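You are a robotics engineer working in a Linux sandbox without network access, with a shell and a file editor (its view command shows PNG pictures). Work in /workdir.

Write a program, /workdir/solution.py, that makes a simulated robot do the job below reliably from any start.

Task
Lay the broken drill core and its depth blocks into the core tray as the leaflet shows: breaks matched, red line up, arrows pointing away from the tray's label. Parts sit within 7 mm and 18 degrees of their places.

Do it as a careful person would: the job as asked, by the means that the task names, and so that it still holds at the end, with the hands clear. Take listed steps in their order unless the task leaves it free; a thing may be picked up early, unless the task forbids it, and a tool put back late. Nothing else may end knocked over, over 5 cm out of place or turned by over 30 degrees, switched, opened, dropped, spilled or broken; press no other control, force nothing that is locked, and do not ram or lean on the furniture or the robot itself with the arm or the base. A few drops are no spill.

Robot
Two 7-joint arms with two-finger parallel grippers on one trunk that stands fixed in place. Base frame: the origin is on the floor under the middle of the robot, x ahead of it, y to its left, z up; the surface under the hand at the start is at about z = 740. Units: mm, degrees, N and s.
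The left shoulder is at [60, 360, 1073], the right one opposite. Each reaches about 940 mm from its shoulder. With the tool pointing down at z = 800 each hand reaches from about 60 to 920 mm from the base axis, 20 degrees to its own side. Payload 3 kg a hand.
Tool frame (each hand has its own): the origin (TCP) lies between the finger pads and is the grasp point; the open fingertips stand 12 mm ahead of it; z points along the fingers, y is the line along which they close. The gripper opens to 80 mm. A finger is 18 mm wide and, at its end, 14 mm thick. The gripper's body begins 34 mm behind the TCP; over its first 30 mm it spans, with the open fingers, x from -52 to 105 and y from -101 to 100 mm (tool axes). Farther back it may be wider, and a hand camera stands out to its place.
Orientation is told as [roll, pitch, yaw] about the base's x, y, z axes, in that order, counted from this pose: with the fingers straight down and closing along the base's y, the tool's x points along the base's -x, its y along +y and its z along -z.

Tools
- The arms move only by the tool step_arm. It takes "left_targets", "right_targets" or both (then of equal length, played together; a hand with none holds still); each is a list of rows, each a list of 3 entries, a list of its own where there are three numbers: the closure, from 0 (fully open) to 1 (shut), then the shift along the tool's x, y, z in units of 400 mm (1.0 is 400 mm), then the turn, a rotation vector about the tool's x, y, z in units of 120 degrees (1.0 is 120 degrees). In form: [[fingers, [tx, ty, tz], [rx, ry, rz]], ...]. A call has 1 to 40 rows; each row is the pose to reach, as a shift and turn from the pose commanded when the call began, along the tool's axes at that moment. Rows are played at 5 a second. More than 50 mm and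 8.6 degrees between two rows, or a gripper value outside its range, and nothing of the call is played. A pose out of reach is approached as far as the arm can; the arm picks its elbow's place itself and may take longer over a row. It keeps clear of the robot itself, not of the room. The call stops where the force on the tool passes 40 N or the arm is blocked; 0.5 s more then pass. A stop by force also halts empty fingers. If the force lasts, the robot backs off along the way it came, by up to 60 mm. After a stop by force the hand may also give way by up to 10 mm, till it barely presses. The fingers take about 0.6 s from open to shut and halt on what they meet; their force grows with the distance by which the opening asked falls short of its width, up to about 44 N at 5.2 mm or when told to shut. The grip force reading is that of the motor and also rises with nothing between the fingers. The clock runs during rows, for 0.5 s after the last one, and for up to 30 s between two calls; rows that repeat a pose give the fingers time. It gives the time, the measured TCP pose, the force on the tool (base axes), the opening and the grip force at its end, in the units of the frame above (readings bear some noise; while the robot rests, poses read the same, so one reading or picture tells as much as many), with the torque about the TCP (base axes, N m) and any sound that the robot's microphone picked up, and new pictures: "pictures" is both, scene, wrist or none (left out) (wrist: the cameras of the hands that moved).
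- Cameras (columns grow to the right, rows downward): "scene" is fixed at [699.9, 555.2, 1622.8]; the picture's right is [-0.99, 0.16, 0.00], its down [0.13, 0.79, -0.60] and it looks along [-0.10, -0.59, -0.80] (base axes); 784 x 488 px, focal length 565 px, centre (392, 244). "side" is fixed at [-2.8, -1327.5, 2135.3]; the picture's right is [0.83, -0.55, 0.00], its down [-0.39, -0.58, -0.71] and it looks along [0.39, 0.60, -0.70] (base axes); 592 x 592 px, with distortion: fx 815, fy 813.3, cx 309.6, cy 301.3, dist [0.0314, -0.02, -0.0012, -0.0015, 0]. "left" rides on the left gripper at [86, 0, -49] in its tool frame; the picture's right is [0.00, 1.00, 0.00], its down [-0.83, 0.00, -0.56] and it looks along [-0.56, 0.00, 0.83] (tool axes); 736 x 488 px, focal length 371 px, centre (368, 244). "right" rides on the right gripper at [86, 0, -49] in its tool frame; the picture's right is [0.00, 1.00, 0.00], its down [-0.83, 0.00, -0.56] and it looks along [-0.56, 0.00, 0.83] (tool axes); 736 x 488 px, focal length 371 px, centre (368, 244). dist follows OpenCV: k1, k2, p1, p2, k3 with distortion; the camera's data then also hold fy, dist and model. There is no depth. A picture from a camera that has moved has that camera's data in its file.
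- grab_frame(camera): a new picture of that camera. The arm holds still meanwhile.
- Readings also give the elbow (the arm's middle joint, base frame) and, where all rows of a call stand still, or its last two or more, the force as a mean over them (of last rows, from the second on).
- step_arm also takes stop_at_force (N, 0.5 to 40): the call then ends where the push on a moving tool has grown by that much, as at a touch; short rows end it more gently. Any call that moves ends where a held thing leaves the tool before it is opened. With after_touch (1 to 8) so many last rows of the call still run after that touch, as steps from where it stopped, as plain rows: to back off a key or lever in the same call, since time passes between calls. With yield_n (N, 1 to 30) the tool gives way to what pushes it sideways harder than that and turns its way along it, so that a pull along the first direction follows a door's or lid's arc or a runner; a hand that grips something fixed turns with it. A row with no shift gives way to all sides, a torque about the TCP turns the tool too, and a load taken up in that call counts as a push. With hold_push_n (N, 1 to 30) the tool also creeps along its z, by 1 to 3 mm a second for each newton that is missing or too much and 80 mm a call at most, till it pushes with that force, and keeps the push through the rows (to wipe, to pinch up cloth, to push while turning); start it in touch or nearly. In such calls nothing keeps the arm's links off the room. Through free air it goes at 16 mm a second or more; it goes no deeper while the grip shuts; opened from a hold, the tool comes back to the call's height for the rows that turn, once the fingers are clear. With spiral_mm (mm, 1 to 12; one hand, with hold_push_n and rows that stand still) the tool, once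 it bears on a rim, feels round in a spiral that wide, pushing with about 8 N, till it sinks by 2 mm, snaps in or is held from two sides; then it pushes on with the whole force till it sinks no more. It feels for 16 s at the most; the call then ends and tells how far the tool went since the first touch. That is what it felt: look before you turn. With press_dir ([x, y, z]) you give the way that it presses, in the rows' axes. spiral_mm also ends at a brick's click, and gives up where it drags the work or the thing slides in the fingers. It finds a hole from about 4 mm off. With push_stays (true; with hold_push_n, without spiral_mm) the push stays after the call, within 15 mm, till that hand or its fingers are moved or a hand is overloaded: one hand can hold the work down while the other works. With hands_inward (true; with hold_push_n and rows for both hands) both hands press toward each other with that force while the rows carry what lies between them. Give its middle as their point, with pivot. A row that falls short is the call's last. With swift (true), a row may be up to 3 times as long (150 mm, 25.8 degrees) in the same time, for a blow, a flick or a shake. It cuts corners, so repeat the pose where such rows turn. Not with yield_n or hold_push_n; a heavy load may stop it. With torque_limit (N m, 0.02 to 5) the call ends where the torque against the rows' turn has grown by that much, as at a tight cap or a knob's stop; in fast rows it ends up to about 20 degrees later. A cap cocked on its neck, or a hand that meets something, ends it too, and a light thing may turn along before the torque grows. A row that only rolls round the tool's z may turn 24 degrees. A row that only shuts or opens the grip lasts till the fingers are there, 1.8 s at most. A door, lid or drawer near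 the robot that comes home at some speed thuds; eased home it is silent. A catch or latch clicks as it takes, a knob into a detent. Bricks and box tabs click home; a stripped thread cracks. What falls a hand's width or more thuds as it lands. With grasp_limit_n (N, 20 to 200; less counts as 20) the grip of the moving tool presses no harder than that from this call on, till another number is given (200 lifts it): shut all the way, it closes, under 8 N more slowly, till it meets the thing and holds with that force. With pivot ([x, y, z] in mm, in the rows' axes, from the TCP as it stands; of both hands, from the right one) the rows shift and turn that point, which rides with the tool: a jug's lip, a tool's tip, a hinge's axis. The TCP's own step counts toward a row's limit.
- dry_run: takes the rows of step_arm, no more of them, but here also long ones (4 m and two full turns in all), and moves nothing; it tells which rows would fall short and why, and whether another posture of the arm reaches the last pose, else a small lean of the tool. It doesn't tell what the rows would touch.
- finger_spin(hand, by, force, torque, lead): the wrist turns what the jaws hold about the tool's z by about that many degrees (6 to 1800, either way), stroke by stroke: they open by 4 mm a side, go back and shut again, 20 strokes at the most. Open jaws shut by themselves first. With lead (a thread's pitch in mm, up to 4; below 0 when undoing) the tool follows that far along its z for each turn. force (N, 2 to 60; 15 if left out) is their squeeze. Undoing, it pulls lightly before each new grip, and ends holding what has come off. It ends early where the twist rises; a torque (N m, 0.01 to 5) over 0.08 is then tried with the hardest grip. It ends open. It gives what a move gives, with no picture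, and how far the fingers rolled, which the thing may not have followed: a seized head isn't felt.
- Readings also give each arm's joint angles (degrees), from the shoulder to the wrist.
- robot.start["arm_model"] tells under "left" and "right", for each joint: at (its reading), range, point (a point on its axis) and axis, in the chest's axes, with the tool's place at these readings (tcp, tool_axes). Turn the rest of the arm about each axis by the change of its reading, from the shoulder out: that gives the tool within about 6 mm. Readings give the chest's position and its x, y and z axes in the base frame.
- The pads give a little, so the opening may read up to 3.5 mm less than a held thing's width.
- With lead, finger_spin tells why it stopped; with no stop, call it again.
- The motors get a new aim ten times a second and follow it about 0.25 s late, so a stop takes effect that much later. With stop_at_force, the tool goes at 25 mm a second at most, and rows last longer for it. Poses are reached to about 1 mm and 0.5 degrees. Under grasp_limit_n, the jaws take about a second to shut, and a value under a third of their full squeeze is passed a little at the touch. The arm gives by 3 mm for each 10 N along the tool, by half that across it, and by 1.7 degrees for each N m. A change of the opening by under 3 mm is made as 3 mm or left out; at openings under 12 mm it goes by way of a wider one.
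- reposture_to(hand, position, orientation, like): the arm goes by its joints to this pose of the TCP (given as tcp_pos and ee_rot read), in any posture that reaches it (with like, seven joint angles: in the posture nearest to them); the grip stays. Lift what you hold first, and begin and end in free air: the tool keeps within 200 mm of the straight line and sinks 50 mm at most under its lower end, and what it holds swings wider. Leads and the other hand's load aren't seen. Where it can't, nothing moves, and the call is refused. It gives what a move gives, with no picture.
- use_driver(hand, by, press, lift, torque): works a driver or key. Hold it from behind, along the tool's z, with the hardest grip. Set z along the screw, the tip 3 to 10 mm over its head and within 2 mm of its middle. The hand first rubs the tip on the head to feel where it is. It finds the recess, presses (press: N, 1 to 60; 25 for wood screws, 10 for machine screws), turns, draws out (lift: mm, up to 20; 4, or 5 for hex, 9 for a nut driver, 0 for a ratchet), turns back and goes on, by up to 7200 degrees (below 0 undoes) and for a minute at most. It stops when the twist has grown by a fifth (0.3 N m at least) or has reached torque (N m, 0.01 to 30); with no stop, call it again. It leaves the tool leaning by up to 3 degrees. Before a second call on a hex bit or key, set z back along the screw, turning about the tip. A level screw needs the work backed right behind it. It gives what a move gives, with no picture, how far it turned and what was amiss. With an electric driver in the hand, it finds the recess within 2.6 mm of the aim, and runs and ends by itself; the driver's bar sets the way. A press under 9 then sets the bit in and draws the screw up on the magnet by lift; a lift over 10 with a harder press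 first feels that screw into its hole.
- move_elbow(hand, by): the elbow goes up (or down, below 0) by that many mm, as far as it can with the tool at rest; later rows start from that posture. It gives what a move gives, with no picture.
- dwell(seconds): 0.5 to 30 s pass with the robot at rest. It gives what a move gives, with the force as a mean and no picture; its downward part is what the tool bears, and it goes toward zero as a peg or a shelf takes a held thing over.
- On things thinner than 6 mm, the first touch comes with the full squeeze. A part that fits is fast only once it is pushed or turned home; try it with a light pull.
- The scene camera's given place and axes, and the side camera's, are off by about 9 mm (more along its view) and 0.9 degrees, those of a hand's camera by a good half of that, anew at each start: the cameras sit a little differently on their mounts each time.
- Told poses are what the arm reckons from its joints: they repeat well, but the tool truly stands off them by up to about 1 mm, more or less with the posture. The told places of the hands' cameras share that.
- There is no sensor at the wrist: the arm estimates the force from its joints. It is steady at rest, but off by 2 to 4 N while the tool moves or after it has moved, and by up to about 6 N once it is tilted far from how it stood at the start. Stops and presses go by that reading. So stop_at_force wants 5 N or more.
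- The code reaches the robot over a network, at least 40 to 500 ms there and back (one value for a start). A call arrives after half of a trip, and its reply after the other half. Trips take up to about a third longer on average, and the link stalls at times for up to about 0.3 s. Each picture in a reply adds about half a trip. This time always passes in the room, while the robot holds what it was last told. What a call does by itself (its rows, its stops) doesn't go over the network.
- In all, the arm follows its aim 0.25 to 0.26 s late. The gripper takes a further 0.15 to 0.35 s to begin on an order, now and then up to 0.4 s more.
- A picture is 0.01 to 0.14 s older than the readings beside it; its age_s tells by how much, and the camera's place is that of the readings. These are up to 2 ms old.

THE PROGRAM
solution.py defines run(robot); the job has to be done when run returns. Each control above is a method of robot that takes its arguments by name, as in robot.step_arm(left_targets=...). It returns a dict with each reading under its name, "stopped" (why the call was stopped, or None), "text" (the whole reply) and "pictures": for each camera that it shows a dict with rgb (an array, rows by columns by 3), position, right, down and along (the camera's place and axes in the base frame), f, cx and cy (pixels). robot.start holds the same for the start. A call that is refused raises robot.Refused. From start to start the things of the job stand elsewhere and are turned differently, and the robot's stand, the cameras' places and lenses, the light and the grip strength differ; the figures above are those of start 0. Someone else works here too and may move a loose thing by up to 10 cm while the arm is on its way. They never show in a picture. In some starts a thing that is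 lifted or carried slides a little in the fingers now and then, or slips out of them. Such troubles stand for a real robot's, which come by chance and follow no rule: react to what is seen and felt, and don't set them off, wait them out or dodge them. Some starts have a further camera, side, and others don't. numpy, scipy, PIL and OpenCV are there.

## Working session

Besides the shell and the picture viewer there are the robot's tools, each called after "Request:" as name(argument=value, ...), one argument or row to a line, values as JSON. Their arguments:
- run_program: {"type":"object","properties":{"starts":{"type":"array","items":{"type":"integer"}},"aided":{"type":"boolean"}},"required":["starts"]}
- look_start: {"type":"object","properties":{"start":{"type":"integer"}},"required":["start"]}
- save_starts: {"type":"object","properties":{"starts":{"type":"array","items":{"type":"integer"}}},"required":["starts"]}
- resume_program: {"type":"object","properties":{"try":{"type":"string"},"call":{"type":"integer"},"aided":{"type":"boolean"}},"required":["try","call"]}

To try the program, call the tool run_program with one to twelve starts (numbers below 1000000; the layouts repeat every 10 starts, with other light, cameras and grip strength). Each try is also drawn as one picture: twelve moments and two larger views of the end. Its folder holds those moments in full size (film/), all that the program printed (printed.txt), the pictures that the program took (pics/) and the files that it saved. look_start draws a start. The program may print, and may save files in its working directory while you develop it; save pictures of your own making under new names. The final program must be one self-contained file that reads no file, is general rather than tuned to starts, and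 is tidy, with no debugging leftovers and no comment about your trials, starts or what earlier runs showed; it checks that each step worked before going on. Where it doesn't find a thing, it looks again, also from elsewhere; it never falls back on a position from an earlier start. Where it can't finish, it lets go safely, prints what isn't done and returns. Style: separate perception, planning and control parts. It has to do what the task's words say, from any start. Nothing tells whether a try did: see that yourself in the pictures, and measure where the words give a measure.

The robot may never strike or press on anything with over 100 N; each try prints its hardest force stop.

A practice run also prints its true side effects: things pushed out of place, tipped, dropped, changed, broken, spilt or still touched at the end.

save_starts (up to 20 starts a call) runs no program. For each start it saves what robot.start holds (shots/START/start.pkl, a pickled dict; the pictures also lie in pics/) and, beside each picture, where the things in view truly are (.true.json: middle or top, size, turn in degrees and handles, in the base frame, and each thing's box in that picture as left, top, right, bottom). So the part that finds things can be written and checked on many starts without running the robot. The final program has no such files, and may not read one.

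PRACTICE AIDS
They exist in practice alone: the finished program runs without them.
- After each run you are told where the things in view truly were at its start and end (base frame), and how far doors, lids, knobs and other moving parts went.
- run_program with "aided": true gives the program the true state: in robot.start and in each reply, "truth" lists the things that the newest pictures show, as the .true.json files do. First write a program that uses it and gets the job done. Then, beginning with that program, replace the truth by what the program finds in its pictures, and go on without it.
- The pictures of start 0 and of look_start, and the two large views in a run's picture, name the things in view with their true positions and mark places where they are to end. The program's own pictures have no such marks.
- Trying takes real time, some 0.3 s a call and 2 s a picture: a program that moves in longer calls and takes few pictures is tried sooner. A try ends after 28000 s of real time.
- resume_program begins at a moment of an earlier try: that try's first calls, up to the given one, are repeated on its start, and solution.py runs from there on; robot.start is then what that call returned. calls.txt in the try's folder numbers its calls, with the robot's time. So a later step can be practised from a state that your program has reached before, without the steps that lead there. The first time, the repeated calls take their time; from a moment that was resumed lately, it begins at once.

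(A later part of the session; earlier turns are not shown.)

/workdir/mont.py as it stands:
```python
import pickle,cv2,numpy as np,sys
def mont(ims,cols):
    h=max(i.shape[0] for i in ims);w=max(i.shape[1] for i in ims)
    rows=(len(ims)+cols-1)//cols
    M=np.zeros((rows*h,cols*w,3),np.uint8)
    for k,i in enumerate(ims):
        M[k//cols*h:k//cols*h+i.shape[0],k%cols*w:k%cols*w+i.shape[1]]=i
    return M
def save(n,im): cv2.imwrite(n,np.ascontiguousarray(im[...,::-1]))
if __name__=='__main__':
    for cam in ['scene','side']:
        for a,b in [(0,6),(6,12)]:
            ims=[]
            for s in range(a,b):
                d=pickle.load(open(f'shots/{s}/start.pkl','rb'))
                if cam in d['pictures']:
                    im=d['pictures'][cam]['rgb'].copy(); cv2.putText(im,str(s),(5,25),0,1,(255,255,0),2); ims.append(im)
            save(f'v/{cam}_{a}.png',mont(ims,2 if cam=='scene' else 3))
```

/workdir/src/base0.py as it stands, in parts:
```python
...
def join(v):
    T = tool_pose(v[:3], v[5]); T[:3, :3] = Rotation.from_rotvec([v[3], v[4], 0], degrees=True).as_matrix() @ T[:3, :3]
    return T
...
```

```bash
cd /workdir && ls . src runs && cat src/a_model.py && cat src/b_percept.py
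```

```text
.:
colstat.py
dev.py
fit_tray.py
lib0.py
mont.py
pics
runs
shots
solution.py
src
start0
t1.py
v

runs:
002_start0
003_start9
004_start2
004_start4
005_start1
005_start3
005_start5
006_start20
006_start22
006_start24
006_start26
006_start27
006_start28
006_start29

src:
a_model.py
b_percept.py
base0.py
collect.py
"""Lay a broken drill core and its depth blocks into the core tray, as the leaflet shows.

Models      the shapes of the parts, the tray, the racks and the hand, and the leaflet's plan.
Perception  calibrates the hand cameras on the tray and fits those shapes to the pictures.
Planning    picks arm, grasp and, where needed, a spot to set a part down and take it anew.
Control     moves the arms, and checks each step by sight and by feel before the next.

Lengths are in mm, angles in degrees; poses are 4 x 4 matrices in the base frame.
"""
import itertools
from collections import namedtuple

import cv2
import numpy as np
from scipy import ndimage
from scipy.spatial import cKDTree
from scipy.spatial.transform import Rotation

# ======================================================================================
# Geometry
# ======================================================================================

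X, Y, Z = np.eye(3)


def pose(position=(0, 0, 0), yaw=0.0, pitch=0.0, roll=0.0):
    cy, cp, cr = np.cos(np.radians([yaw, pitch, roll]))
    sy, sp, sr = np.sin(np.radians([yaw, pitch, roll]))
    return np.array([[cy * cp, cy * sp * sr - sy * cr, cy * sp * cr + sy * sr, position[0]],
                     [sy * cp, sy * sp * sr + cy * cr, sy * sp * cr - cy * sr, position[1]],
                     [-sp, cp * sr, cp * cr, position[2]],
                     [0.0, 0.0, 0.0, 1.0]])


def moved(frame, shift=(0, 0, 0), turn=None):
    """The frame shifted, and turned about its own origin; both are given in base axes."""
    result = frame.copy()
    result[..., :3, 3] += shift
    if turn is not None:
        result[..., :3, :3] = cv2.Rodrigues(np.radians(turn))[0] @ frame[..., :3, :3]
    return result


def apply(frame, points):
    """Points of a frame (or of each in a stack of frames) in the frame's parent."""
    if frame.ndim == 2:
        return np.asarray(points) @ frame[:3, :3].T + frame[:3, 3]
    return np.asarray(points) @ frame[:, :3, :3].transpose(0, 2, 1) + frame[:, None, :3, 3]


def local(frame, points):
    return (np.asarray(points) - frame[:3, 3]) @ frame[:3, :3]


def inverse(frame):
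    return np.linalg.inv(frame)


def norm(vectors):
    return np.linalg.norm(vectors, axis=-1)


def unit(vectors):
    return vectors / np.maximum(norm(vectors), 1e-9)[..., None]


def turn_of(frame):
    return Rotation.from_matrix(frame[..., :3, :3]).as_rotvec(degrees=True)


def angles_of(frame):
    """Yaw, pitch and roll, as pose() takes them."""
    return np.degrees([np.arctan2(frame[1, 0], frame[0, 0]), -np.arcsin(np.clip(frame[2, 0], -1, 1)),
                       np.arctan2(frame[2, 1], frame[2, 2])])


def wrapped(angle):
    return (angle + 180.0) % 360.0 - 180.0


def grid(*axes):
    return np.stack(np.meshgrid(*axes, indexing="ij"), axis=-1).astype(float)


# ======================================================================================
# Models
# ======================================================================================

def edge_points(start, end, outward, spacing):
    """Rows of (point, direction, outward normal) along a straight edge."""
    start, end = np.asarray(start, float), np.asarray(end, float)
    count = max(1, round(norm(end - start) / spacing))
    rows = np.empty((count, 3, 3))
    rows[:, 0] = start + np.outer((np.arange(count) + 0.5) / count, end - start)
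    rows[:, 1], rows[:, 2] = unit(end - start), outward
    return rows


class Prism:
    """An anticlockwise (y, z) profile drawn out along x, between the faces x = end + y tan(slant)."""
    CELL, BORDER = 0.5, 24

    def __init__(self, profile, ends, slants=(0, 0), spacing=4.0, smooth=False):
        self.profile, self.ends = np.array(profile, float), np.array(ends, float)
        self.slopes = np.tan(np.radians(slants))
        rims = [np.column_stack([end + slope * self.profile[:, 0], self.profile])
                for end, slope in zip(self.ends, self.slopes)]
        self.corners = np.concatenate(rims)
        self.faces = unit(np.array([[-1, self.slopes[0], 0], [1, -self.slopes[1], 0]]))
        sides = np.roll(self.profile, -1, axis=0) - self.profile
        normals = unit(np.column_stack([np.zeros(len(sides)), sides[:, 1], -sides[:, 0]]))
        edges = [edge_points(rim[i - 1], rim[i], normals[i - 1] + face, spacing)
                 for rim, face in zip(rims, self.faces) for i in range(len(rim))]
        if not smooth:
            edges += [edge_points(rims[0][i], rims[1][i], normals[i - 1] + normals[i], spacing)
                      for i in range(len(normals))]
        self.edges = np.concatenate(edges)
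        self.origin = self.profile.min(axis=0) - self.BORDER
        cells = grid(*(np.arange(low, high + self.BORDER, self.CELL)
                       for low, high in zip(self.origin, self.profile.max(axis=0))))
        outline = self.profile.astype(np.float32)
        self.section = -np.array([[cv2.pointPolygonTest(outline, cell, True) for cell in row]
                                  for row in cells.tolist()])

    def distance(self, points):
        """Signed distance of points from the surface, below 0 inside."""
        cells = (points[..., 1:] - self.origin) / self.CELL
        inside = np.clip(cells, 0, np.array(self.section.shape) - 1)
        across = ndimage.map_coordinates(self.section, np.moveaxis(inside, -1, 0), order=1)
        across += np.abs(cells - inside).max(axis=-1) * self.CELL
        along = (points @ self.faces.T - self.ends * self.faces[:, 0]).max(axis=-1)
        return np.where((across > 0) & (along > 0), np.hypot(across, along), np.maximum(across, along))


class Shape:
    """A rigid thing of one colour, put together from prisms."""
    mark_edges = np.empty((0, 3, 3))

    def __init__(self, colour, *prisms):
        self.colour, self.prisms = colour, prisms
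        self.corners = np.concatenate([prism.corners for prism in prisms])
        self.low, self.high = self.corners.min(axis=0), self.corners.max(axis=0)

    def distance(self, points, limit):
        """Signed distance of points in the shape's frame, told up to a limit."""
        result = np.full(points.shape[:-1], float(limit))
        near = ((points > self.low - limit) & (points < self.high + limit)).all(axis=-1)
        if near.any():
            result[near] = np.min([prism.distance(points[near]) for prism in self.prisms], axis=0).clip(max=limit)
        return result

    def edges(self, eye):
        return np.concatenate([prism.edges for prism in self.prisms])


class Core(Shape):
    """A piece of core. Its arrow points along x and its red line faces z."""
    RADIUS = 18.0
    LINE, ARROW_LENGTH, ARROW_WIDTH, PAINT = 1.5, 16.0, 8.0, 18.3
    width, rest_height, alike = 2 * RADIUS, RADIUS, [pose()]

    def __init__(self, colour, length, slants, arrow):
        around = np.radians(np.arange(0, 360, 10))
        ring = self.RADIUS * np.column_stack([np.cos(around), np.sin(around)])
        super().__init__(colour, Prism(ring, (-length / 2, length / 2), slants, smooth=True))
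        self.length = length
        self.skin = np.concatenate([self.corners[:36:3] * (1 - t) + self.corners[36::3] * t
                                    for t in np.linspace(0, 1, 7)])
        tip, end = arrow + self.ARROW_LENGTH, length / 2 - 3
        half = [(-end, self.LINE), (arrow, self.LINE), (arrow, self.ARROW_WIDTH),
                (tip - self.ARROW_LENGTH * self.LINE / self.ARROW_WIDTH, self.LINE), (end, self.LINE)]
        self.mark_edges = np.concatenate([
            edge_points((x0, side * y0, self.PAINT), (x1, side * y1, self.PAINT),
                        unit(np.array([y0 - y1, side * (x1 - x0), 0])), 4.0 if y0 == y1 else 1.5)
            for (x0, y0), (x1, y1) in zip(half, half[1:]) for side in (1, -1)])
        top = grid(np.arange(-end, end, 1.5), np.arange(-6, 7, 1.5), [self.PAINT]).reshape(-1, 3)
        spread = np.where(top[:, 0] > arrow, (tip - top[:, 0]) * self.ARROW_WIDTH / self.ARROW_LENGTH, 0)
        self.mark = top[np.abs(top[:, 1]) < np.maximum(spread, 1)]

    def edges(self, eye):
        towards = np.arctan2(eye[2], eye[1])
        aside = np.arccos(self.RADIUS / max(norm(eye[1:]), self.RADIUS))
        prism, flanks = self.prisms[0], []
        for angle in (towards - aside, towards + aside):
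            normal = np.array([0, np.cos(angle), np.sin(angle)])
            start, end = (self.RADIUS * normal + x * X for x in prism.ends + prism.slopes * self.RADIUS * normal[1])
            flanks.append(edge_points(start, end, normal, 3.0))
        return np.concatenate([prism.edges] + flanks)


class Block(Shape):
    """A depth block: thin along x, with its lower corners cut to fit a channel. Both faces bear the depth."""
    length, width, rest_height, alike = 20.0, 37.0, 20.0, [pose(), pose(yaw=180)]

    def __init__(self, colour):
        profile = [(-7.5, -20), (7.5, -20), (18.5, -9), (18.5, 20), (-18.5, 20), (-18.5, -9)]
        super().__init__(colour, Prism(profile, (-10, 10), spacing=3.0))
        self.skin = np.concatenate([self.corners, self.prisms[0].edges[::3, 0]])


def box(low, high, spacing=8.0):
    return Prism([low[1:], (high[1], low[2]), high[1:], (low[1], high[2])], (low[0], high[0]), spacing=spacing)


def channelled(half_length, half_width, pitch, floor, rim=()):
    """A board with three channels along x. rim is the outer end of its top's profile."""
    channel = [(20.5, floor + 12), (8.5, floor), (-8.5, floor), (-20.5, floor + 12)]
    rim = list(rim) or [(half_width, floor + 12)]
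    top = [(middle + y, z) for middle in (pitch, 0, -pitch) for y, z in channel]
    profile = [(-half_width, 0), (half_width, 0)] + rim + top + [(-y, z) for y, z in reversed(rim)]
    return Prism(profile, (-half_length, half_length), spacing=14.0)


# The tray's frame lies on the table under its middle; x points away from the label.
TRAY_END, TRAY_PITCH, TRAY_FLOOR = 154.5, 58.0, 5.0
TRAY = Shape("tray", channelled(TRAY_END, 91, TRAY_PITCH, TRAY_FLOOR, [(91, 19.5), (87, 19.5), (87, 17)]),
             box((-TRAY_END - 5, -91, 0), (-TRAY_END, 91, 32), 5), box((TRAY_END, -91, 0), (TRAY_END + 5, 91, 32), 5))
LABEL = Shape("white", box((-185, -91, 0), (-TRAY_END - 5, 91, 5)))
RACK_END, RACK_PITCH, RACK_FLOOR = 115.0, 68.0, 8.0
RACK = Shape("wood", channelled(RACK_END, 102, RACK_PITCH, RACK_FLOOR))

# The leaflet's steps: one channel each, filled from the label on. A part is given with the
# x of its middle in the tray; a core with its length, its breaks' slants and its arrow's foot.
LEAFLET = [
    (TRAY_PITCH, [("yellow depth block", -142.5, Block("yellow")),
                  ("short laterite piece", -103.0, Core("laterite", 58.0, (0, 20), -7.0)),
                  ("long laterite piece", -30.6, Core("laterite", 85.0, (20, -15), -7.0)),
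                  ("short sandstone piece", 38.0, Core("sandstone", 50.5, (-15, 25), -7.0)),
                  ("long sandstone piece", 108.2, Core("sandstone", 88.0, (25, 0), -7.0))]),
    (0.0, [("green depth block", -142.5, Block("green")),
           ("long marl piece", -88.7, Core("marl", 86.0, (0, -24), -7.0)),
           ("short marl piece", -17.5, Core("marl", 54.0, (-24, 14), -7.0)),
           ("long limestone piece", 52.1, Core("limestone", 82.0, (14, -20), -7.0)),
           ("short limestone piece", 123.4, Core("limestone", 57.5, (-20, 0), -7.0))]),
    (-TRAY_PITCH, [("red depth block", -142.5, Block("red")),
                   ("short basalt piece", -105.4, Core("basalt", 52.0, (0, 18), -7.0)),
                   ("long basalt piece", -39.3, Core("basalt", 78.0, (18, -25), -7.0)),
                   ("short granite piece", 25.8, Core("granite", 50.0, (-25, -8), -7.0)),
                   ("long granite piece", 91.5, Core("granite", 77.5, (-8, 0), -7.0)),
                   ("white depth block", 141.8, Block("white"))]),
]


class Thing:
    """A shape, and where it was last seen (None where that isn't known)."""

    def __init__(self, shape, frame=None):
        self.shape, self.pose = shape, frame

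    def distance(self, points, limit):
        return self.shape.distance(local(self.pose, points), limit)


class Part(Thing):
    """A thing with a place in the tray's frame."""

    def __init__(self, name, shape, place):
        super().__init__(shape)
        self.name, self.place = name, place


# ======================================================================================
# Perception: pictures and colours
# ======================================================================================

# log(red / green), log(blue / green) and log brightness, less the table's: mean, then spread.
COLOURS = {
    "table": ((0.0, 0.0, -0.1), (0.018, 0.028, 0.35)),
    "wood": ((0.125, -0.1, -0.25), (0.03, 0.04, 0.35)),
    "tray": ((-0.169, 0.249, 0.1), (0.022, 0.028, 0.3)),
    "grey": ((-0.075, 0.15, -0.1), (0.025, 0.035, 0.45)),
    "laterite": ((0.40, -0.235, -0.35), (0.05, 0.07, 0.3)),
    "sandstone": ((0.071, -0.172, -0.05), (0.022, 0.035, 0.3)),
    "marl": ((-0.173, -0.03, -0.3), (0.03, 0.04, 0.3)),
    "limestone": ((-0.044, 0.095, 0.2), (0.02, 0.025, 0.3)),
    "basalt": ((-0.065, 0.182, -0.75), (0.028, 0.035, 0.3)),
    "granite": ((0.197, 0.071, -0.1), (0.04, 0.035, 0.3)),
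    "yellow": ((0.117, -1.04, -0.1), (0.05, 0.25, 0.35)),
    "green": ((-0.64, -0.227, -0.5), (0.16, 0.07, 0.35)),
    "white": ((-0.068, 0.133, 0.35), (0.02, 0.022, 0.3)),
    "red": ((0.85, 0.1, -0.35), (0.17, 0.1, 0.35)),
}


def log_colours(rgb, blur):
    logs = np.log(cv2.GaussianBlur(rgb.astype(np.float32), (0, 0), blur) + 4)
    return np.dstack([logs[..., 0] - logs[..., 1], logs[..., 2] - logs[..., 1], logs.mean(axis=2)])


def sample(image, pixels):
    """The image's values at pixel places given in any array shape; 0 outside it."""
    flat = pixels.reshape(-1, pixels.shape[-2], 2).astype(np.float32)
    return cv2.remap(image, flat, None, cv2.INTER_LINEAR).reshape(pixels.shape[:-1] + image.shape[2:])


class Camera:
    """What is learnt of a hand camera: how it sits off its told pose, and how the table looks in it."""

    def __init__(self):
        self.mount, self.table_colour = pose(), None


class Picture:
    """A hand camera's picture. covers are the corner sets of what rides with the hand and blocks the view."""

    def __init__(self, shot, camera, covers):
        self.rgb, self.camera, self.covers = shot["rgb"], camera, covers
        self.focal, self.centre = shot["f"], np.array([shot["cx"], shot["cy"]]) - 0.5
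        self.told = pose(shot["position"])
        self.told[:3, :3] = Rotation.from_matrix(
            np.column_stack([shot["right"], shot["down"], shot["along"]])).as_matrix()
        self._shares = self._colours = None
        self.locate()

    def locate(self):
        """Takes over the camera's calibration."""
        self.pose = self.told @ self.camera.mount
        self.eye = self.pose[:3, 3]
        self.open = 1 - cv2.dilate(self.mask(self.covers), np.ones((9, 9)))

    def project(self, points):
        seen = local(self.pose, points)
        pixels = self.focal * seen[..., :2] / np.maximum(seen[..., 2:], 1.0) + self.centre
        return np.where(seen[..., 2:] > 0, pixels, 1e3 * seen[..., :2]).clip(-2e4, 2e4)

    def mask(self, corner_sets):
        """1 where any of these convex bodies shows."""
        image = np.zeros(self.rgb.shape[:2], np.float32)
        for corners in corner_sets:
            if (local(self.pose, corners)[:, 2] > 0).all():
                cv2.fillConvexPoly(image, cv2.convexHull(self.project(corners).round().astype(np.int32)), 1)
        return image

    def shows(self, points):
        return sample(self.open, self.project(points)) > 0.99

    @property
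    def colours(self):
        if self._colours is None:
            self._colours = log_colours(self.rgb, 0.6) * np.float32([3, 3, 1])
        return self._colours

    def share(self, colour):
        """For each pixel, how likely it is to show this colour."""
        if self._shares is None:
            values = log_colours(self.rgb, 1.0) - np.float32(self.camera.table_colour)
            odds = {name: np.exp(-0.5 * np.minimum(np.square((values - np.float32(mean)) / np.float32(spread))
                                                   @ np.ones(3, np.float32), 80)) / float(np.prod(spread))
                    for name, (mean, spread) in COLOURS.items()}
            total = sum(odds.values()) + 0.3
            self._shares = {name: (odd / total).astype(np.float16) for name, odd in odds.items()}
        if self._shares[colour].dtype != np.float32:
            self._shares[colour] = self._shares[colour].astype(np.float32)
        return self._shares[colour]


def seen_share(pictures, images, points):
    """The mean of the images at these points, over the pictures that show them."""
    total = count = 0.0
    for picture, image in zip(pictures, images):
        pixels = picture.project(points)
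        weight = sample(picture.open, pixels)
        total, count = total + weight * sample(image, pixels), count + weight
    return total / np.maximum(count, 0.5)


# ======================================================================================
# Perception: fitting a shape to the edges in pictures
# ======================================================================================

Edges = namedtuple("Edges", "points normals targets weights")
Fit = namedtuple("Fit", "pose score count")
RAY_STEPS = np.r_[-40:-5:6, -3, -1.5, 1.5, 3, 5:30:3, 30:110:6]


def find_edges(picture, shape, frame, others, reach):
    """For each visible point on the shape's edges, the likeliest edge within reach pixels of it."""
    eye = local(frame, picture.eye)
    rows = np.concatenate([shape.edges(eye), shape.mark_edges])
    painted = np.arange(len(rows)) >= len(rows) - len(shape.mark_edges)
    keep = picture.shows(apply(frame, rows[:, 0])) & ~(painted & (unit(eye - rows[:, 0])[:, 2] < 0.2))
    rows, painted = rows[keep], painted[keep]
    rays = rows[:, None, 0] + unit(eye - rows[:, 0])[:, None] * RAY_STEPS[:, None]
    inside = shape.distance(rays, 1.0) < -0.15
    crease = inside[:, RAY_STEPS < 0].any(axis=1)
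    keep = ~inside[:, RAY_STEPS > 0].any(axis=1)
    ahead = apply(frame, rays[:, RAY_STEPS > 0])
    for other in others:
        keep &= other.distance(ahead, 1.0).min(axis=1) > 0.1
    if keep.sum() < 5:
        return None
    rows, painted, crease = rows[keep], painted[keep, None], crease[keep, None]

    pixels = picture.project(apply(frame, rows[:, 0]))
    along, outward = (picture.project(apply(frame, rows[:, 0] + 0.2 * rows[:, i])) - pixels for i in (1, 2))
    along = unit(along)
    normals = along[:, ::-1] * [1, -1]
    normals *= np.where((normals * outward).sum(axis=1) < 0, -1, 1)[:, None]
    offsets = np.arange(-round(reach) - 3, round(reach) + 3.1, 0.5)
    lines = pixels[:, None] + normals[:, None] * offsets[:, None]
    strips = np.stack([lines + step * along[:, None] for step in (-1.5, 0, 1.5)])
    colours, own, red, shown = (sample(image, strips).mean(axis=0) for image in (
        picture.colours, picture.share(shape.colour), picture.share("red"), picture.open))

    before, after = slice(1, -11), slice(11, -1)
    body = np.minimum(own + red, 1) if len(shape.mark_edges) else own
    expected = np.where(painted, (0.15 + red[:, 3:-9]) * (1 - red[:, after]),
                        np.where(crease, (0.1 + body[:, before]) * body[:, after],
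                                 (0.1 + body[:, before]) * (1 - 0.75 * body[:, after])))
    step = colours[:, 8:-4] - colours[:, 4:-8]
    strength = np.where(painted, np.maximum(-step[..., 0], 0), norm(step))
    if len(shape.mark_edges):
        strength *= np.where(crease & ~painted, 1 - np.maximum(red[:, 3:-9], red[:, 9:-3]), 1)
    offsets = offsets[6:-6]
    merit = expected * np.tanh(strength / 0.2) * np.exp(-0.5 * (offsets / reach) ** 2)
    merit *= (np.minimum(shown[:, before], shown[:, after]) > 0.99) & (strength > 0.04)
    peaks = (strength[:, 1:-1] >= strength[:, :-2]) & (strength[:, 1:-1] > strength[:, 2:])
    merit = merit[:, 1:-1] * peaks
    best = merit.argmax(axis=1) + 1
    low, top, high = (strength[np.arange(len(best)), best + i] for i in (-1, 0, 1))
    found = offsets[best] + np.clip(0.25 * (high - low) / np.maximum(2 * top - low - high, 1e-6), -0.25, 0.25)
    return Edges(rows[:, 0], normals, pixels + normals * found[:, None], np.minimum(3 * merit.max(axis=1), 1))


def edge_errors(picture, frame, edges):
    """The edges' errors in pixels, and how they grow with a step of the shape and of the camera's mount."""
    points = apply(frame, edges.points)
    errors = ((picture.project(points) - edges.targets) * edges.normals).sum(axis=1)
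    seen = local(picture.pose, points)
    slope = np.column_stack([edges.normals, -(edges.normals * seen[:, :2]).sum(axis=1) / seen[:, 2]])
    slope *= picture.focal / seen[:, 2:]
    in_base = slope @ picture.pose[:3, :3].T
    return (errors, np.hstack([in_base, np.radians(np.cross(points - frame[:3, 3], in_base))]),
            -np.hstack([slope, np.radians(np.cross(seen, slope))]))


def fit(pictures, shape, guess, others=(), reaches=(5, 3, 1.5, 1), slack=(10, 10, 10, 20, 20, 20), cameras=()):
    """Moves a shape from a guess until its edges lie on those in the pictures.

    reaches are the search widths of the rounds in mm. slack is how far the guess may be off, along
    and about its own axes. The mounts of the given cameras are adjusted along with the shape.
    """
    frame, score, count = guess, 0.0, 0
    others = [other for other in others if other.distance(guess[None, :3, 3], 200)[0] < norm(shape.high) + 110]
    own_axes = np.kron(np.eye(2), guess[:3, :3].T) / np.array(slack)[:, None]
    for reach in reaches:
        found = []
        for picture in pictures:
            pixels = max(2.0, reach * picture.focal / norm(picture.eye - frame[:3, 3]))
            edges = find_edges(picture, shape, frame, others, pixels)
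            if edges:
                found.append((picture, edges, pixels))
        if not found:
            return Fit(guess, 0.0, 0)
        for tolerance in (1.0, 0.5, 0.3):
            matrix = np.zeros((6 + 6 * len(cameras),) * 2)
            vector = np.zeros(len(matrix))
            matrix[:6, :6] = own_axes.T @ own_axes
            vector[:6] = matrix[:6, :6] @ np.r_[(frame - guess)[:3, 3], turn_of(frame @ inverse(guess))]
            for i, camera in enumerate(cameras):
                span, firmness = slice(6 + 6 * i, 12 + 6 * i), 1 / np.square([5, 5, 8, 0.6, 0.6, 0.6])
                matrix[span, span] = np.diag(firmness)
                vector[span] = firmness * np.r_[camera.mount[:3, 3], turn_of(camera.mount)]
            hits = []
            for picture, edges, pixels in found:
                errors, by_shape, by_mount = edge_errors(picture, frame, edges)
                slopes = np.hstack([by_shape] + [by_mount * (camera is picture.camera) for camera in cameras])
                weights = 0.3 * edges.weights / (1 + (errors / (tolerance * pixels)) ** 2) ** 2
                matrix += slopes.T @ (weights[:, None] * slopes)
                vector += slopes.T @ (weights * errors)
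                hits.append(edges.weights * (np.abs(errors) < 0.6 * pixels))
            change = -np.linalg.solve(matrix, vector).reshape(-1, 2, 3)
            frame = moved(frame, *change[0])
            for camera, step in zip(cameras, change[1:]):
                camera.mount = camera.mount @ moved(pose(), *step)
            for picture in pictures if cameras else ():
                picture.locate()
            score, count = np.concatenate(hits).mean(), sum(map(len, hits))
    return Fit(frame, score, count)
```

```bash
cd /workdir && cat dev.py t1.py src/base0.py src/collect.py
```

```text
import os
os.environ['OMP_NUM_THREADS']='1';os.environ['OPENBLAS_NUM_THREADS']='1'
import glob,pickle,re,time,sys
from mont import mont,save
for f in sorted(glob.glob('/workdir/src/[a-z]_*.py')): exec(compile(open(f).read(),f,'exec'))
np.set_printoptions(precision=2,suppress=True,linewidth=170)
TR={0:(715,-259),1:(765,-59),2:(715,-109),3:(765,-159),4:(715,-109),5:(715,-259),6:(715,-159),7:(715,-159),8:(715,-59),9:(715,-59)}
def toolof(o,side):
    r,p,y=o[side+'_ee_rot'];return pose(o[side+'_tcp_pos'],y,p,r)@np.diag([-1.,1,-1,1])
def fingers(gap):
    out=[]
    for s in(1,-1):
        out.append(np.array([(x,s*(gap/2+y),z) for x in(-9.5,9.5) for y,z in((0,12.5),(14,12.5),(0,-7),(16,-7))]))
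        out.append(np.array([(x,s*(gap/2+y),z) for x in(-11,11) for y,z in((9,-6),(17,-6),(14,-34),(28,-30))]))
    return out
def picof(o,cams,side=None):
    side=side or o['side'];T=toolof(o,side)
    return Picture(o['pictures'][side],cams[side],[apply(T,c) for c in fingers(o[side+'_finger_gap'])])
def draw(p,items,im=None,others=(),g=1.3,s=1):
    if im is None: im=cv2.resize(np.clip(p.rgb*g,0,255).astype(np.uint8),None,fx=s,fy=s,interpolation=cv2.INTER_CUBIC)
    for sh,T in items:
        e=find_edges(p,sh,T,[o for o in others if o.pose is not T],3)
        if e is None: continue
        for a,w in zip(p.project(apply(T,e.points)),e.weights):
            u,v=((a+.5)*s-.5).round().astype(int);im[max(v,0):v+min(s,2),max(u,0):u+min(s,2)]=(0,255,0) if w>.5 else (255,0,255)
    return im
from dev import *
for f in sorted(glob.glob('runs/00[56]_*/out.pkl')):
    d=pickle.load(open(f,'rb'));s=int(re.search(r'start(\d+)',f)[1])
    if len(d['out'])<12: continue
    cams={k:Camera() for k in('left','right')};P=[picof(o,cams) for o in d['out'] if o['tag']!='finger']
    for c in cams.values():
        pts=grid(np.arange(530,600,5),np.arange(-750,250,5),[740]).reshape(-1,3)
        c.table_colour=np.median(np.concatenate([sample(log_colours(p.rgb,1),p.project(pts))[p.shows(pts)] for p in P[:10] if p.camera is c]),0)
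    t=time.time();T=pose([*TR[s%10],740],-90)
    r=fit([P[0],P[4],P[6]]+P[10:],TRAY,T,reaches=(16,12,8,5,3,2,1,1),slack=(20,20,2,.05,.05,5),cameras=list(cams.values()))
    print(s,r.pose[:3,3],angles_of(r.pose),'%.2f'%r.score,r.count,*[np.r_[c.mount[:3,3],turn_of(c.mount)] for c in cams.values()],'%.1fs'%(time.time()-t))
    e=np.array([np.r_[(q.pose-r.pose)[:3,3],q.score] for q in [fit([p],TRAY,r.pose,reaches=(2,1,1),slack=(5,5,5,.05,.05,2)) for p in P[10:14]+P[15:19]]]);print('   single',abs(e).max(0),e[:,3].min())
    pickle.dump((cams['left'].__dict__,cams['right'].__dict__,r.pose),open(f.replace('out.pkl','cal.pkl'),'wb'))
import pickle
import cv2
import numpy as np
from scipy.spatial.transform import Rotation
DOWN = np.diag([-1.0, 1.0, -1.0])
SIGN = {"left": 1, "right": -1}
def pose(position=(0, 0, 0), yaw=0.0, pitch=0.0, roll=0.0):
    T = np.eye(4)
    T[:3, :3] = Rotation.from_euler("ZYX", [yaw, pitch, roll], degrees=True).as_matrix()
    T[:3, 3] = position
    return T
def tool_pose(position, yaw=0.0, pitch=0.0, roll=0.0):
    T = pose(position, yaw, pitch, roll); T[:3, :3] = T[:3, :3] @ DOWN
    return T
def apply(T,P): return np.asarray(P,float)@T[:3,:3].T+T[:3,3]
def split(T, side):
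    up = -T[:3, 2]
    axis = np.array([-up[1], up[0], 0.0]); s = np.linalg.norm(axis)
    lean = axis / max(s, 1e-9) * np.degrees(np.arctan2(s, up[2]))
    rest = Rotation.from_rotvec(-lean, degrees=True).as_matrix() @ T[:3, :3] @ DOWN
    yaw = np.degrees(np.arctan2(rest[1, 0], rest[0, 0]))
    mid = np.degrees(np.arctan2(T[1, 3] - 360 * SIGN[side], T[0, 3] - 60)) - 45 * SIGN[side]
    return np.r_[T[:3, 3], lean[:2], (yaw - mid + 180) % 360 - 180 + mid]
def join(v):
    T = tool_pose(v[:3], v[5]); T[:3, :3] = Rotation.from_rotvec([v[3], v[4], 0], degrees=True).as_matrix() @ T[:3, :3]
    return T
OUT=[]
class Arm:
    def __init__(s, robot, side):
        s.robot, s.side, s.opening = robot, side, 80.0
        s.read(robot.start)
    def read(s, o):
        r, p, y = o[s.side + "_ee_rot"]
        s.pose = tool_pose(o[s.side + "_tcp_pos"], y, p, r); s.o=o
        s.gap = o[s.side + "_finger_gap"]; s.force=np.array(o[s.side+'_wrist_force'])
    def play(s, poses, tag=None, **k):
        rows = []
        for T in poses:
            D = np.linalg.inv(s.pose) @ T
            rows.append([1 - s.opening / 80, (D[:3, 3] / 400).tolist(), (Rotation.from_matrix(D[:3, :3]).as_rotvec(degrees=True) / 120).tolist()])
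        if tag: k.setdefault('pictures','wrist')
        o = s.robot.step_arm(**{s.side + "_targets": rows}, **k); s.read(o)
        if tag: o['tag']=tag;o['side']=s.side;OUT.append(o)
        extra=[l for l in o['text'].split('\n') if not l.startswith(('clock','left_','right_','chest','left joints','right joints'))]
        if extra or o['stopped']: print('  !',o['clock'],o['stopped'],extra)
        return not o['stopped'] and 'out of reach' not in o['text']
    def move(s, T, tag=None, step=40, **k):
        a, b = split(s.pose, s.side), split(T, s.side)
        n = int(max(np.linalg.norm((b - a)[:3]) / step, np.linalg.norm((b - a)[3:]) / 7.5)) + 1
        P = [join(a + (b - a) * i / n) for i in range(1, n + 1)]
        while len(P) > 22:
            if not s.play(P[:20], **k): return False
            P = P[20:]
        return s.play(P + P[-1:], tag, **k)
    def grip(s,opening,tag=None,**k):
        s.opening=opening; return s.play([s.pose]*3,tag,**k)
def park(side): return tool_pose([430,430*SIGN[side],1010])
def run(robot):
    arms={s:Arm(robot,s) for s in SIGN}
    arms['right'].move(park('right'))
    for side,ys in (('left',(90,130,360,400)),('right',(-110,-150,-380,-420,-630,-670))):
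        for y in ys: arms[side].move(tool_pose([520,y,1020],0,-6),'survey')
        arms[side].move(park(side))
    xx,yy=np.meshgrid(np.arange(450,1000,2.),np.arange(-800,500,2.));P=np.stack([xx,yy,xx*0+755],-1)
    vote=0;seen=0
    for o in OUT:
        p=o['pictures'][o['side']];q=(P-p['position'])@np.array([p['right'],p['down'],p['along']]).T
        u=(q[...,0]/q[...,2]*p['f']+p['cx']).astype(np.float32);v=(q[...,1]/q[...,2]*p['f']+p['cy']).astype(np.float32)
        l=np.log(cv2.GaussianBlur(p['rgb'].astype(np.float32),(0,0),1.5)+3);b=((l[...,2]-l[...,0])>.1).astype(np.float32)
        ok=(u>0)&(u<735)&(v>0)&(v<340)
        vote=vote+cv2.remap(b,u,v,1)*ok;seen=seen+ok
    m=cv2.morphologyEx((vote>.5*seen).astype(np.uint8),cv2.MORPH_OPEN,np.ones((9,9)))
    n,lab,st,cen=cv2.connectedComponentsWithStats(m);k=1+st[1:,4].argmax();c=cen[k]*2+[450,-800];print('tray',c,st[k]*2)
    if not(690<c[0]<800 and -300<c[1]<0 and st[k,4]>11000):
        pickle.dump(dict(truth=robot.start['truth'],out=OUT),open('out.pkl','wb'));return
    for side,a in arms.items():
        g=SIGN[side];p=np.array([c[0]-85,c[1]+g*130,900])
        for dp,y,pt in (((30,0,0),0,-15),((0,0,0),85*g,0),((-20,0,0),0,12),((0,g*20,0),-85*g,0)):
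            a.move(tool_pose(p+dp,y,pt),'cal')
        a.move(tool_pose([c[0]+10,c[1]+g*330,930],0,-5),'far')
        a.grip(36,'finger');a.grip(80)
        a.move(tool_pose([560,c[1]+g*330,980]))
        a.move(park(side))
    pickle.dump(dict(truth=robot.start['truth'],out=OUT),open('out.pkl','wb'))
```

View /workdir/start0/pics/000_scene.png

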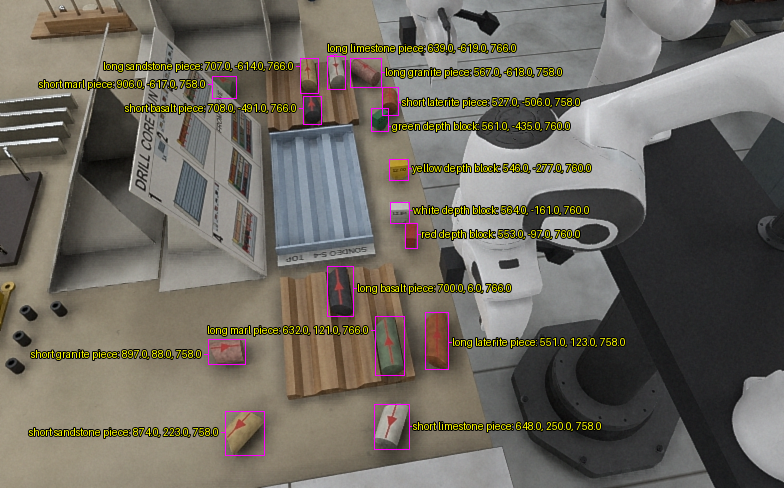

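```bash
cd /workdir && cat mont.py && cat > t2.py <<'E'
from dev import *
d=pickle.load(open('runs/006_start29/out.pkl','rb'))
print([(o['tag'],o['side']) for o in d['out']])
print(d['truth'][0])
ims=[o['pictures'][o['side']]['rgb'] for o in d['out']]
save(mont([ims[i] for i in (2,0,4,6,8,14,20,10)],2),'v/a.png') if False else None
import inspect;print(inspect.signature(mont),inspect.signature(save))
E
python t2.py; ls shots/0 shots/0/pics; python -c "
import json;d=json.load(open('/workdir/shots/0/pics/000_scene.true.json'));print(d if isinstance(d,dict) else d[:2])" | head -c 1500
```

```text
import pickle,cv2,numpy as np,sys
def mont(ims,cols):
    h=max(i.shape[0] for i in ims);w=max(i.shape[1] for i in ims)
    rows=(len(ims)+cols-1)//cols
    M=np.zeros((rows*h,cols*w,3),np.uint8)
    for k,i in enumerate(ims):
        M[k//cols*h:k//cols*h+i.shape[0],k%cols*w:k%cols*w+i.shape[1]]=i
    return M
def save(n,im): cv2.imwrite(n,np.ascontiguousarray(im[...,::-1]))
if __name__=='__main__':
    for cam in ['scene','side']:
        for a,b in [(0,6),(6,12)]:
            ims=[]
            for s in range(a,b):
                d=pickle.load(open(f'shots/{s}/start.pkl','rb'))
                if cam in d['pictures']:
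                    im=d['pictures'][cam]['rgb'].copy(); cv2.putText(im,str(s),(5,25),0,1,(255,255,0),2); ims.append(im)
            save(f'v/{cam}_{a}.png',mont(ims,2 if cam=='scene' else 3))
[('survey', 'left'), ('survey', 'left'), ('survey', 'left'), ('survey', 'left'), ('survey', 'right'), ('survey', 'right'), ('survey', 'right'), ('survey', 'right'), ('survey', 'right'), ('survey', 'right'), ('cal', 'left'), ('cal', 'left'), ('cal', 'left'), ('cal', 'left'), ('far', 'left'), ('finger', 'left'), ('cal', 'right'), ('cal', 'right'), ('cal', 'right'), ('cal', 'right'), ('far', 'right'), ('finger', 'right')]
{'name': 'yellow depth block', 'centre': [543.0, -304.0, 760.0], 'size': [20.0, 37.0, 40.0], 'yaw': -26.0, 'tilt': 0, 'foot_top_z': [740.0, 780.0]}
(ims, cols) (n, im)
shots/0:
pics
start.pkl

shots/0/pics:
000_left.json
000_left.png
000_left.true.json
000_right.json
000_right.png
000_right.true.json
000_scene.json
000_scene.png
000_scene.true.json
000_side.json
000_side.png
000_side.true.json
{'time_s': 0.0, 'things': [{'name': 'yellow depth block', 'centre': [546.0, -277.0, 760.0], 'size': [20.0, 37.0, 40.0], 'yaw': -91.0, 'tilt': 0, 'foot_top_z': [740.0, 780.0], 'box': [389, 159, 408, 180]}, {'name': 'short laterite piece', 'centre': [527.0, -506.0, 758.0], 'size': [65.0, 36.0, 36.0], 'yaw': -99.0, 'tilt': 0, 'foot_top_z': [740.0, 776.0], 'box': [382, 87, 398, 115]}, {'name': 'long laterite piece', 'centre': [551.0, 123.0, 758.0], 'size': [96.0, 36.0, 36.0], 'yaw': -102.0, 'tilt': 0, 'foot_top_z': [740.0, 776.0], 'box': [425, 312, 448, 369]}, {'name': 'short sandstone piece', 'centre': [874.0, 223.0, 758.0], 'size': [64.0, 36.0, 36.0], 'yaw': 43.0, 'tilt': 0, 'foot_top_z': [740.0, 776.0], 'box': [225, 411, 264, 455]}, {'name': 'long sandstone piece', 'centre': [707.0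, -614.0, 766.0], 'size': [96.0, 36.0, 36.0], 'yaw': -91.0, 'tilt': 0, 'foot_top_z': [748.0, 784.0], 'box': [300, 58, 318, 93]}, {'name': 'green depth block', 'centre': [561.0, -435.0, 760.0], 'size': [20.0, 37.0, 40.0], 'yaw': -51.0, 'tilt': 0, 'foot_top_z': [740.0, 780.0], 'box': [371, 108, 388, 131]}, {'name': 'long marl piece', 'centre': [632.0, 121.0, 766.0], 'size': [94.0, 36.0, 36.0], 'yaw': -90.0, 'tilt': 0, 'foot_top_z': [748.0, 784.0], 'box': [375, 316, 404, 375]}, {'name': 'short marl piece', 'centre': [906.0, -617.0, 758.0], 'size': [66.0, 36.0, 36.0], 'yaw': -39.0, 'tilt': 0, 'foot_top_z': [740.0, 776.0], 'box': [212, 76, 236, 98]}, {'name': 'long limestone piece', 'centre': [639.0, -619
```

```bash
cd /workdir && cat > t2.py <<'E'
from dev import *
d=pickle.load(open('runs/006_start29/out.pkl','rb'))
ims=[o['pictures'][o['side']]['rgb'] for o in d['out']]
save('v/a.png',mont([ims[i] for i in (2,0,4,6,8,14,20,10)],2))
E
python t2.py; cat > t3.py <<'E'
import json,glob,pickle
for s in range(10):
    T={}
    for st in (s,s+10):
      for f in sorted(glob.glob(f'shots/{st}/pics/*.true.json')):
        for t in json.load(open(f))['things']: T.setdefault(t['name'],t)
    print('layout',s,len(T))
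    print('  '+'; '.join(f"{n.replace(' piece','').replace(' depth block','')} {t['centre'][0]:.0f},{t['centre'][1]:.0f},{t['centre'][2]-700:.0f} {t['yaw']:.0f}"+(f" TILT{t['tilt']}" if t['tilt'] else '') for n,t in T.items()))
E
python t3.py
```

```text
layout 0 16
  yellow 546,-277,60 -91; short laterite 527,-506,58 -99; long laterite 551,123,58 -102; short sandstone 874,223,58 43; long sandstone 707,-614,66 -91; green 561,-435,60 -51; long marl 632,121,66 -90; short marl 906,-617,58 -39; long limestone 639,-619,66 89; short limestone 648,250,58 63; red 553,-97,60 167; short basalt 708,-491,66 -91; long basalt 700,6,66 -90; short granite 897,88,58 178; long granite 567,-618,58 -57; white 564,-161,60 83
layout 1 16
  yellow 581,-92,60 -27; short laterite 682,-300,66 -90; long laterite 905,194,58 165; short sandstone 919,297,58 98; long sandstone 588,-395,58 87; green 600,8,60 -39; long marl 692,319,66 -90; short marl 818,-439,66 -90; long limestone 618,-528,58 -16; short limestone 605,266,58 -61; red 593,-254,60 81; short basalt 926,-366,58 81; long basalt 760,203,66 -90; short granite 689,435,58 -160; long granite 818,-306,66 -90; white 601,103,60 -24
layout 2 16
  yellow 583,-144,60 -170; short laterite 654,-594,58 -168; long laterite 554,113,58 -68; short sandstone 850,179,58 -175; long sandstone 700,-470,66 -90; green 535,-2,60 164; long marl 550,235,58 -13; short marl 550,-336,58 -122; long limestone 551,-436,58 -174; short limestone 848,369,58 -54; red 541,-203,60 148; short basalt 700,-347,66 -90; long basalt 700,156,66 -90; short granite 768,290,66 90; long granite 547,-532,58 -175; white 586,-84,60 -100
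layout 3 16
  yellow 588,-174,60 167; short laterite 905,-544,58 -172; long laterite 749,337,58 142; short sandstone 635,-16,58 -107; long sandstone 750,-519,66 -90; green 607,122,60 31; long marl 682,221,66 -90; short marl 818,-539,66 -90; long limestone 666,-654,58 -28; short limestone 601,245,58 179; red 622,-286,60 164; short basalt 750,-397,66 -90; long basalt 750,106,66 -90; short granite 915,209,58 -78; long granite 607,-423,58 71; white 593,-100,60 134
layout 4 16
  yellow 581,-176,60 -174; short laterite 550,-373,58 -57; long laterite 861,276,58 -123; short sandstone 648,172,66 90; long sandstone 637,-600,58 -27; green 581,-10,60 -46; long marl 648,298,66 -90; short marl 858,-456,58 82; long limestone 865,-376,58 2; short limestone 561,143,58 155; red 546,-73,60 -156; short basalt 558,-460,58 -90; long basalt 716,183,66 -90; short granite 784,317,66 90; long granite 768,-355,66 -90; white 542,-230,60 -86
layout 5 16
  yellow 566,-201,60 -7; short laterite 581,-748,58 -174; long laterite 895,81,58 19; short sandstone 557,-74,58 178; long sandstone 700,-619,66 -90; green 570,-151,60 103; long marl 632,121,66 -90; short marl 892,-640,58 95; long limestone 632,-626,66 90; short limestone 900,192,58 58; red 562,-656,60 -104; short basalt 700,-497,66 -90; long basalt 570,162,58 65 TILT25; short granite 652,250,58 33; long granite 555,-531,58 121; white 559,79,60 -66
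layout 6 16
  yellow 586,-280,60 -35; short laterite 893,-456,58 47; long laterite 642,342,58 -17; short sandstone 568,-101,58 -13; long sandstone 700,-519,66 -90; green 589,-8,60 -93; long marl 544,90,58 98; short marl 768,-539,66 -90; long limestone 549,-422,58 168; short limestone 543,222,58 178; red 529,-261,60 28; short basalt 700,-397,66 -90; long basalt 700,106,66 -90; short granite 802,342,58 -107; long granite 612,-605,58 164; white 541,-173,60 146
layout 7 16
  yellow 552,-144,60 154; short laterite 549,-389,58 -38; long laterite 548,293,58 -125; short sandstone 537,156,58 -127; long sandstone 548,-486,58 -52; green 541,-53,60 -92; long marl 632,221,66 -90; short marl 877,-532,58 -83; long limestone 632,-526,66 90; short limestone 858,323,58 88; red 564,39,60 5; short basalt 700,-397,66 -90; long basalt 700,106,66 -90; short granite 768,240,66 90; long granite 768,-405,66 -90; white 548,-266,60 92
layout 8 16
  yellow 592,-19,60 -16; short laterite 560,-237,58 165; long laterite 782,230,66 -87; short sandstone 562,103,58 60; long sandstone 700,-419,66 -90; green 577,-87,60 -150; long marl 872,279,58 -92; short marl 846,-437,58 88; long limestone 632,-426,66 90; short limestone 541,237,58 17; red 551,-142,60 -77; short basalt 551,-416,58 65; long basalt 715,221,66 -87; short granite 775,359,66 93; long granite 769,-280,66 90 TILT2; white 542,-314,60 55
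layout 9 16
  yellow 543,-304,60 -26; short laterite 632,-300,66 -90; long laterite 557,163,58 -108; short sandstone 632,195,66 90; long sandstone 700,-419,66 -90; green 553,55,60 -25; long marl 687,446,58 108; short marl 951,-344,58 -109; long limestone 547,-460,58 -123; short limestone 545,309,58 -86; red 569,-207,60 47; short basalt 547,-118,58 -107; long basalt 921,272,58 -88 TILT90; short granite 850,193,58 178; long granite 768,-305,66 -90; white 561,-16,60 -38
```

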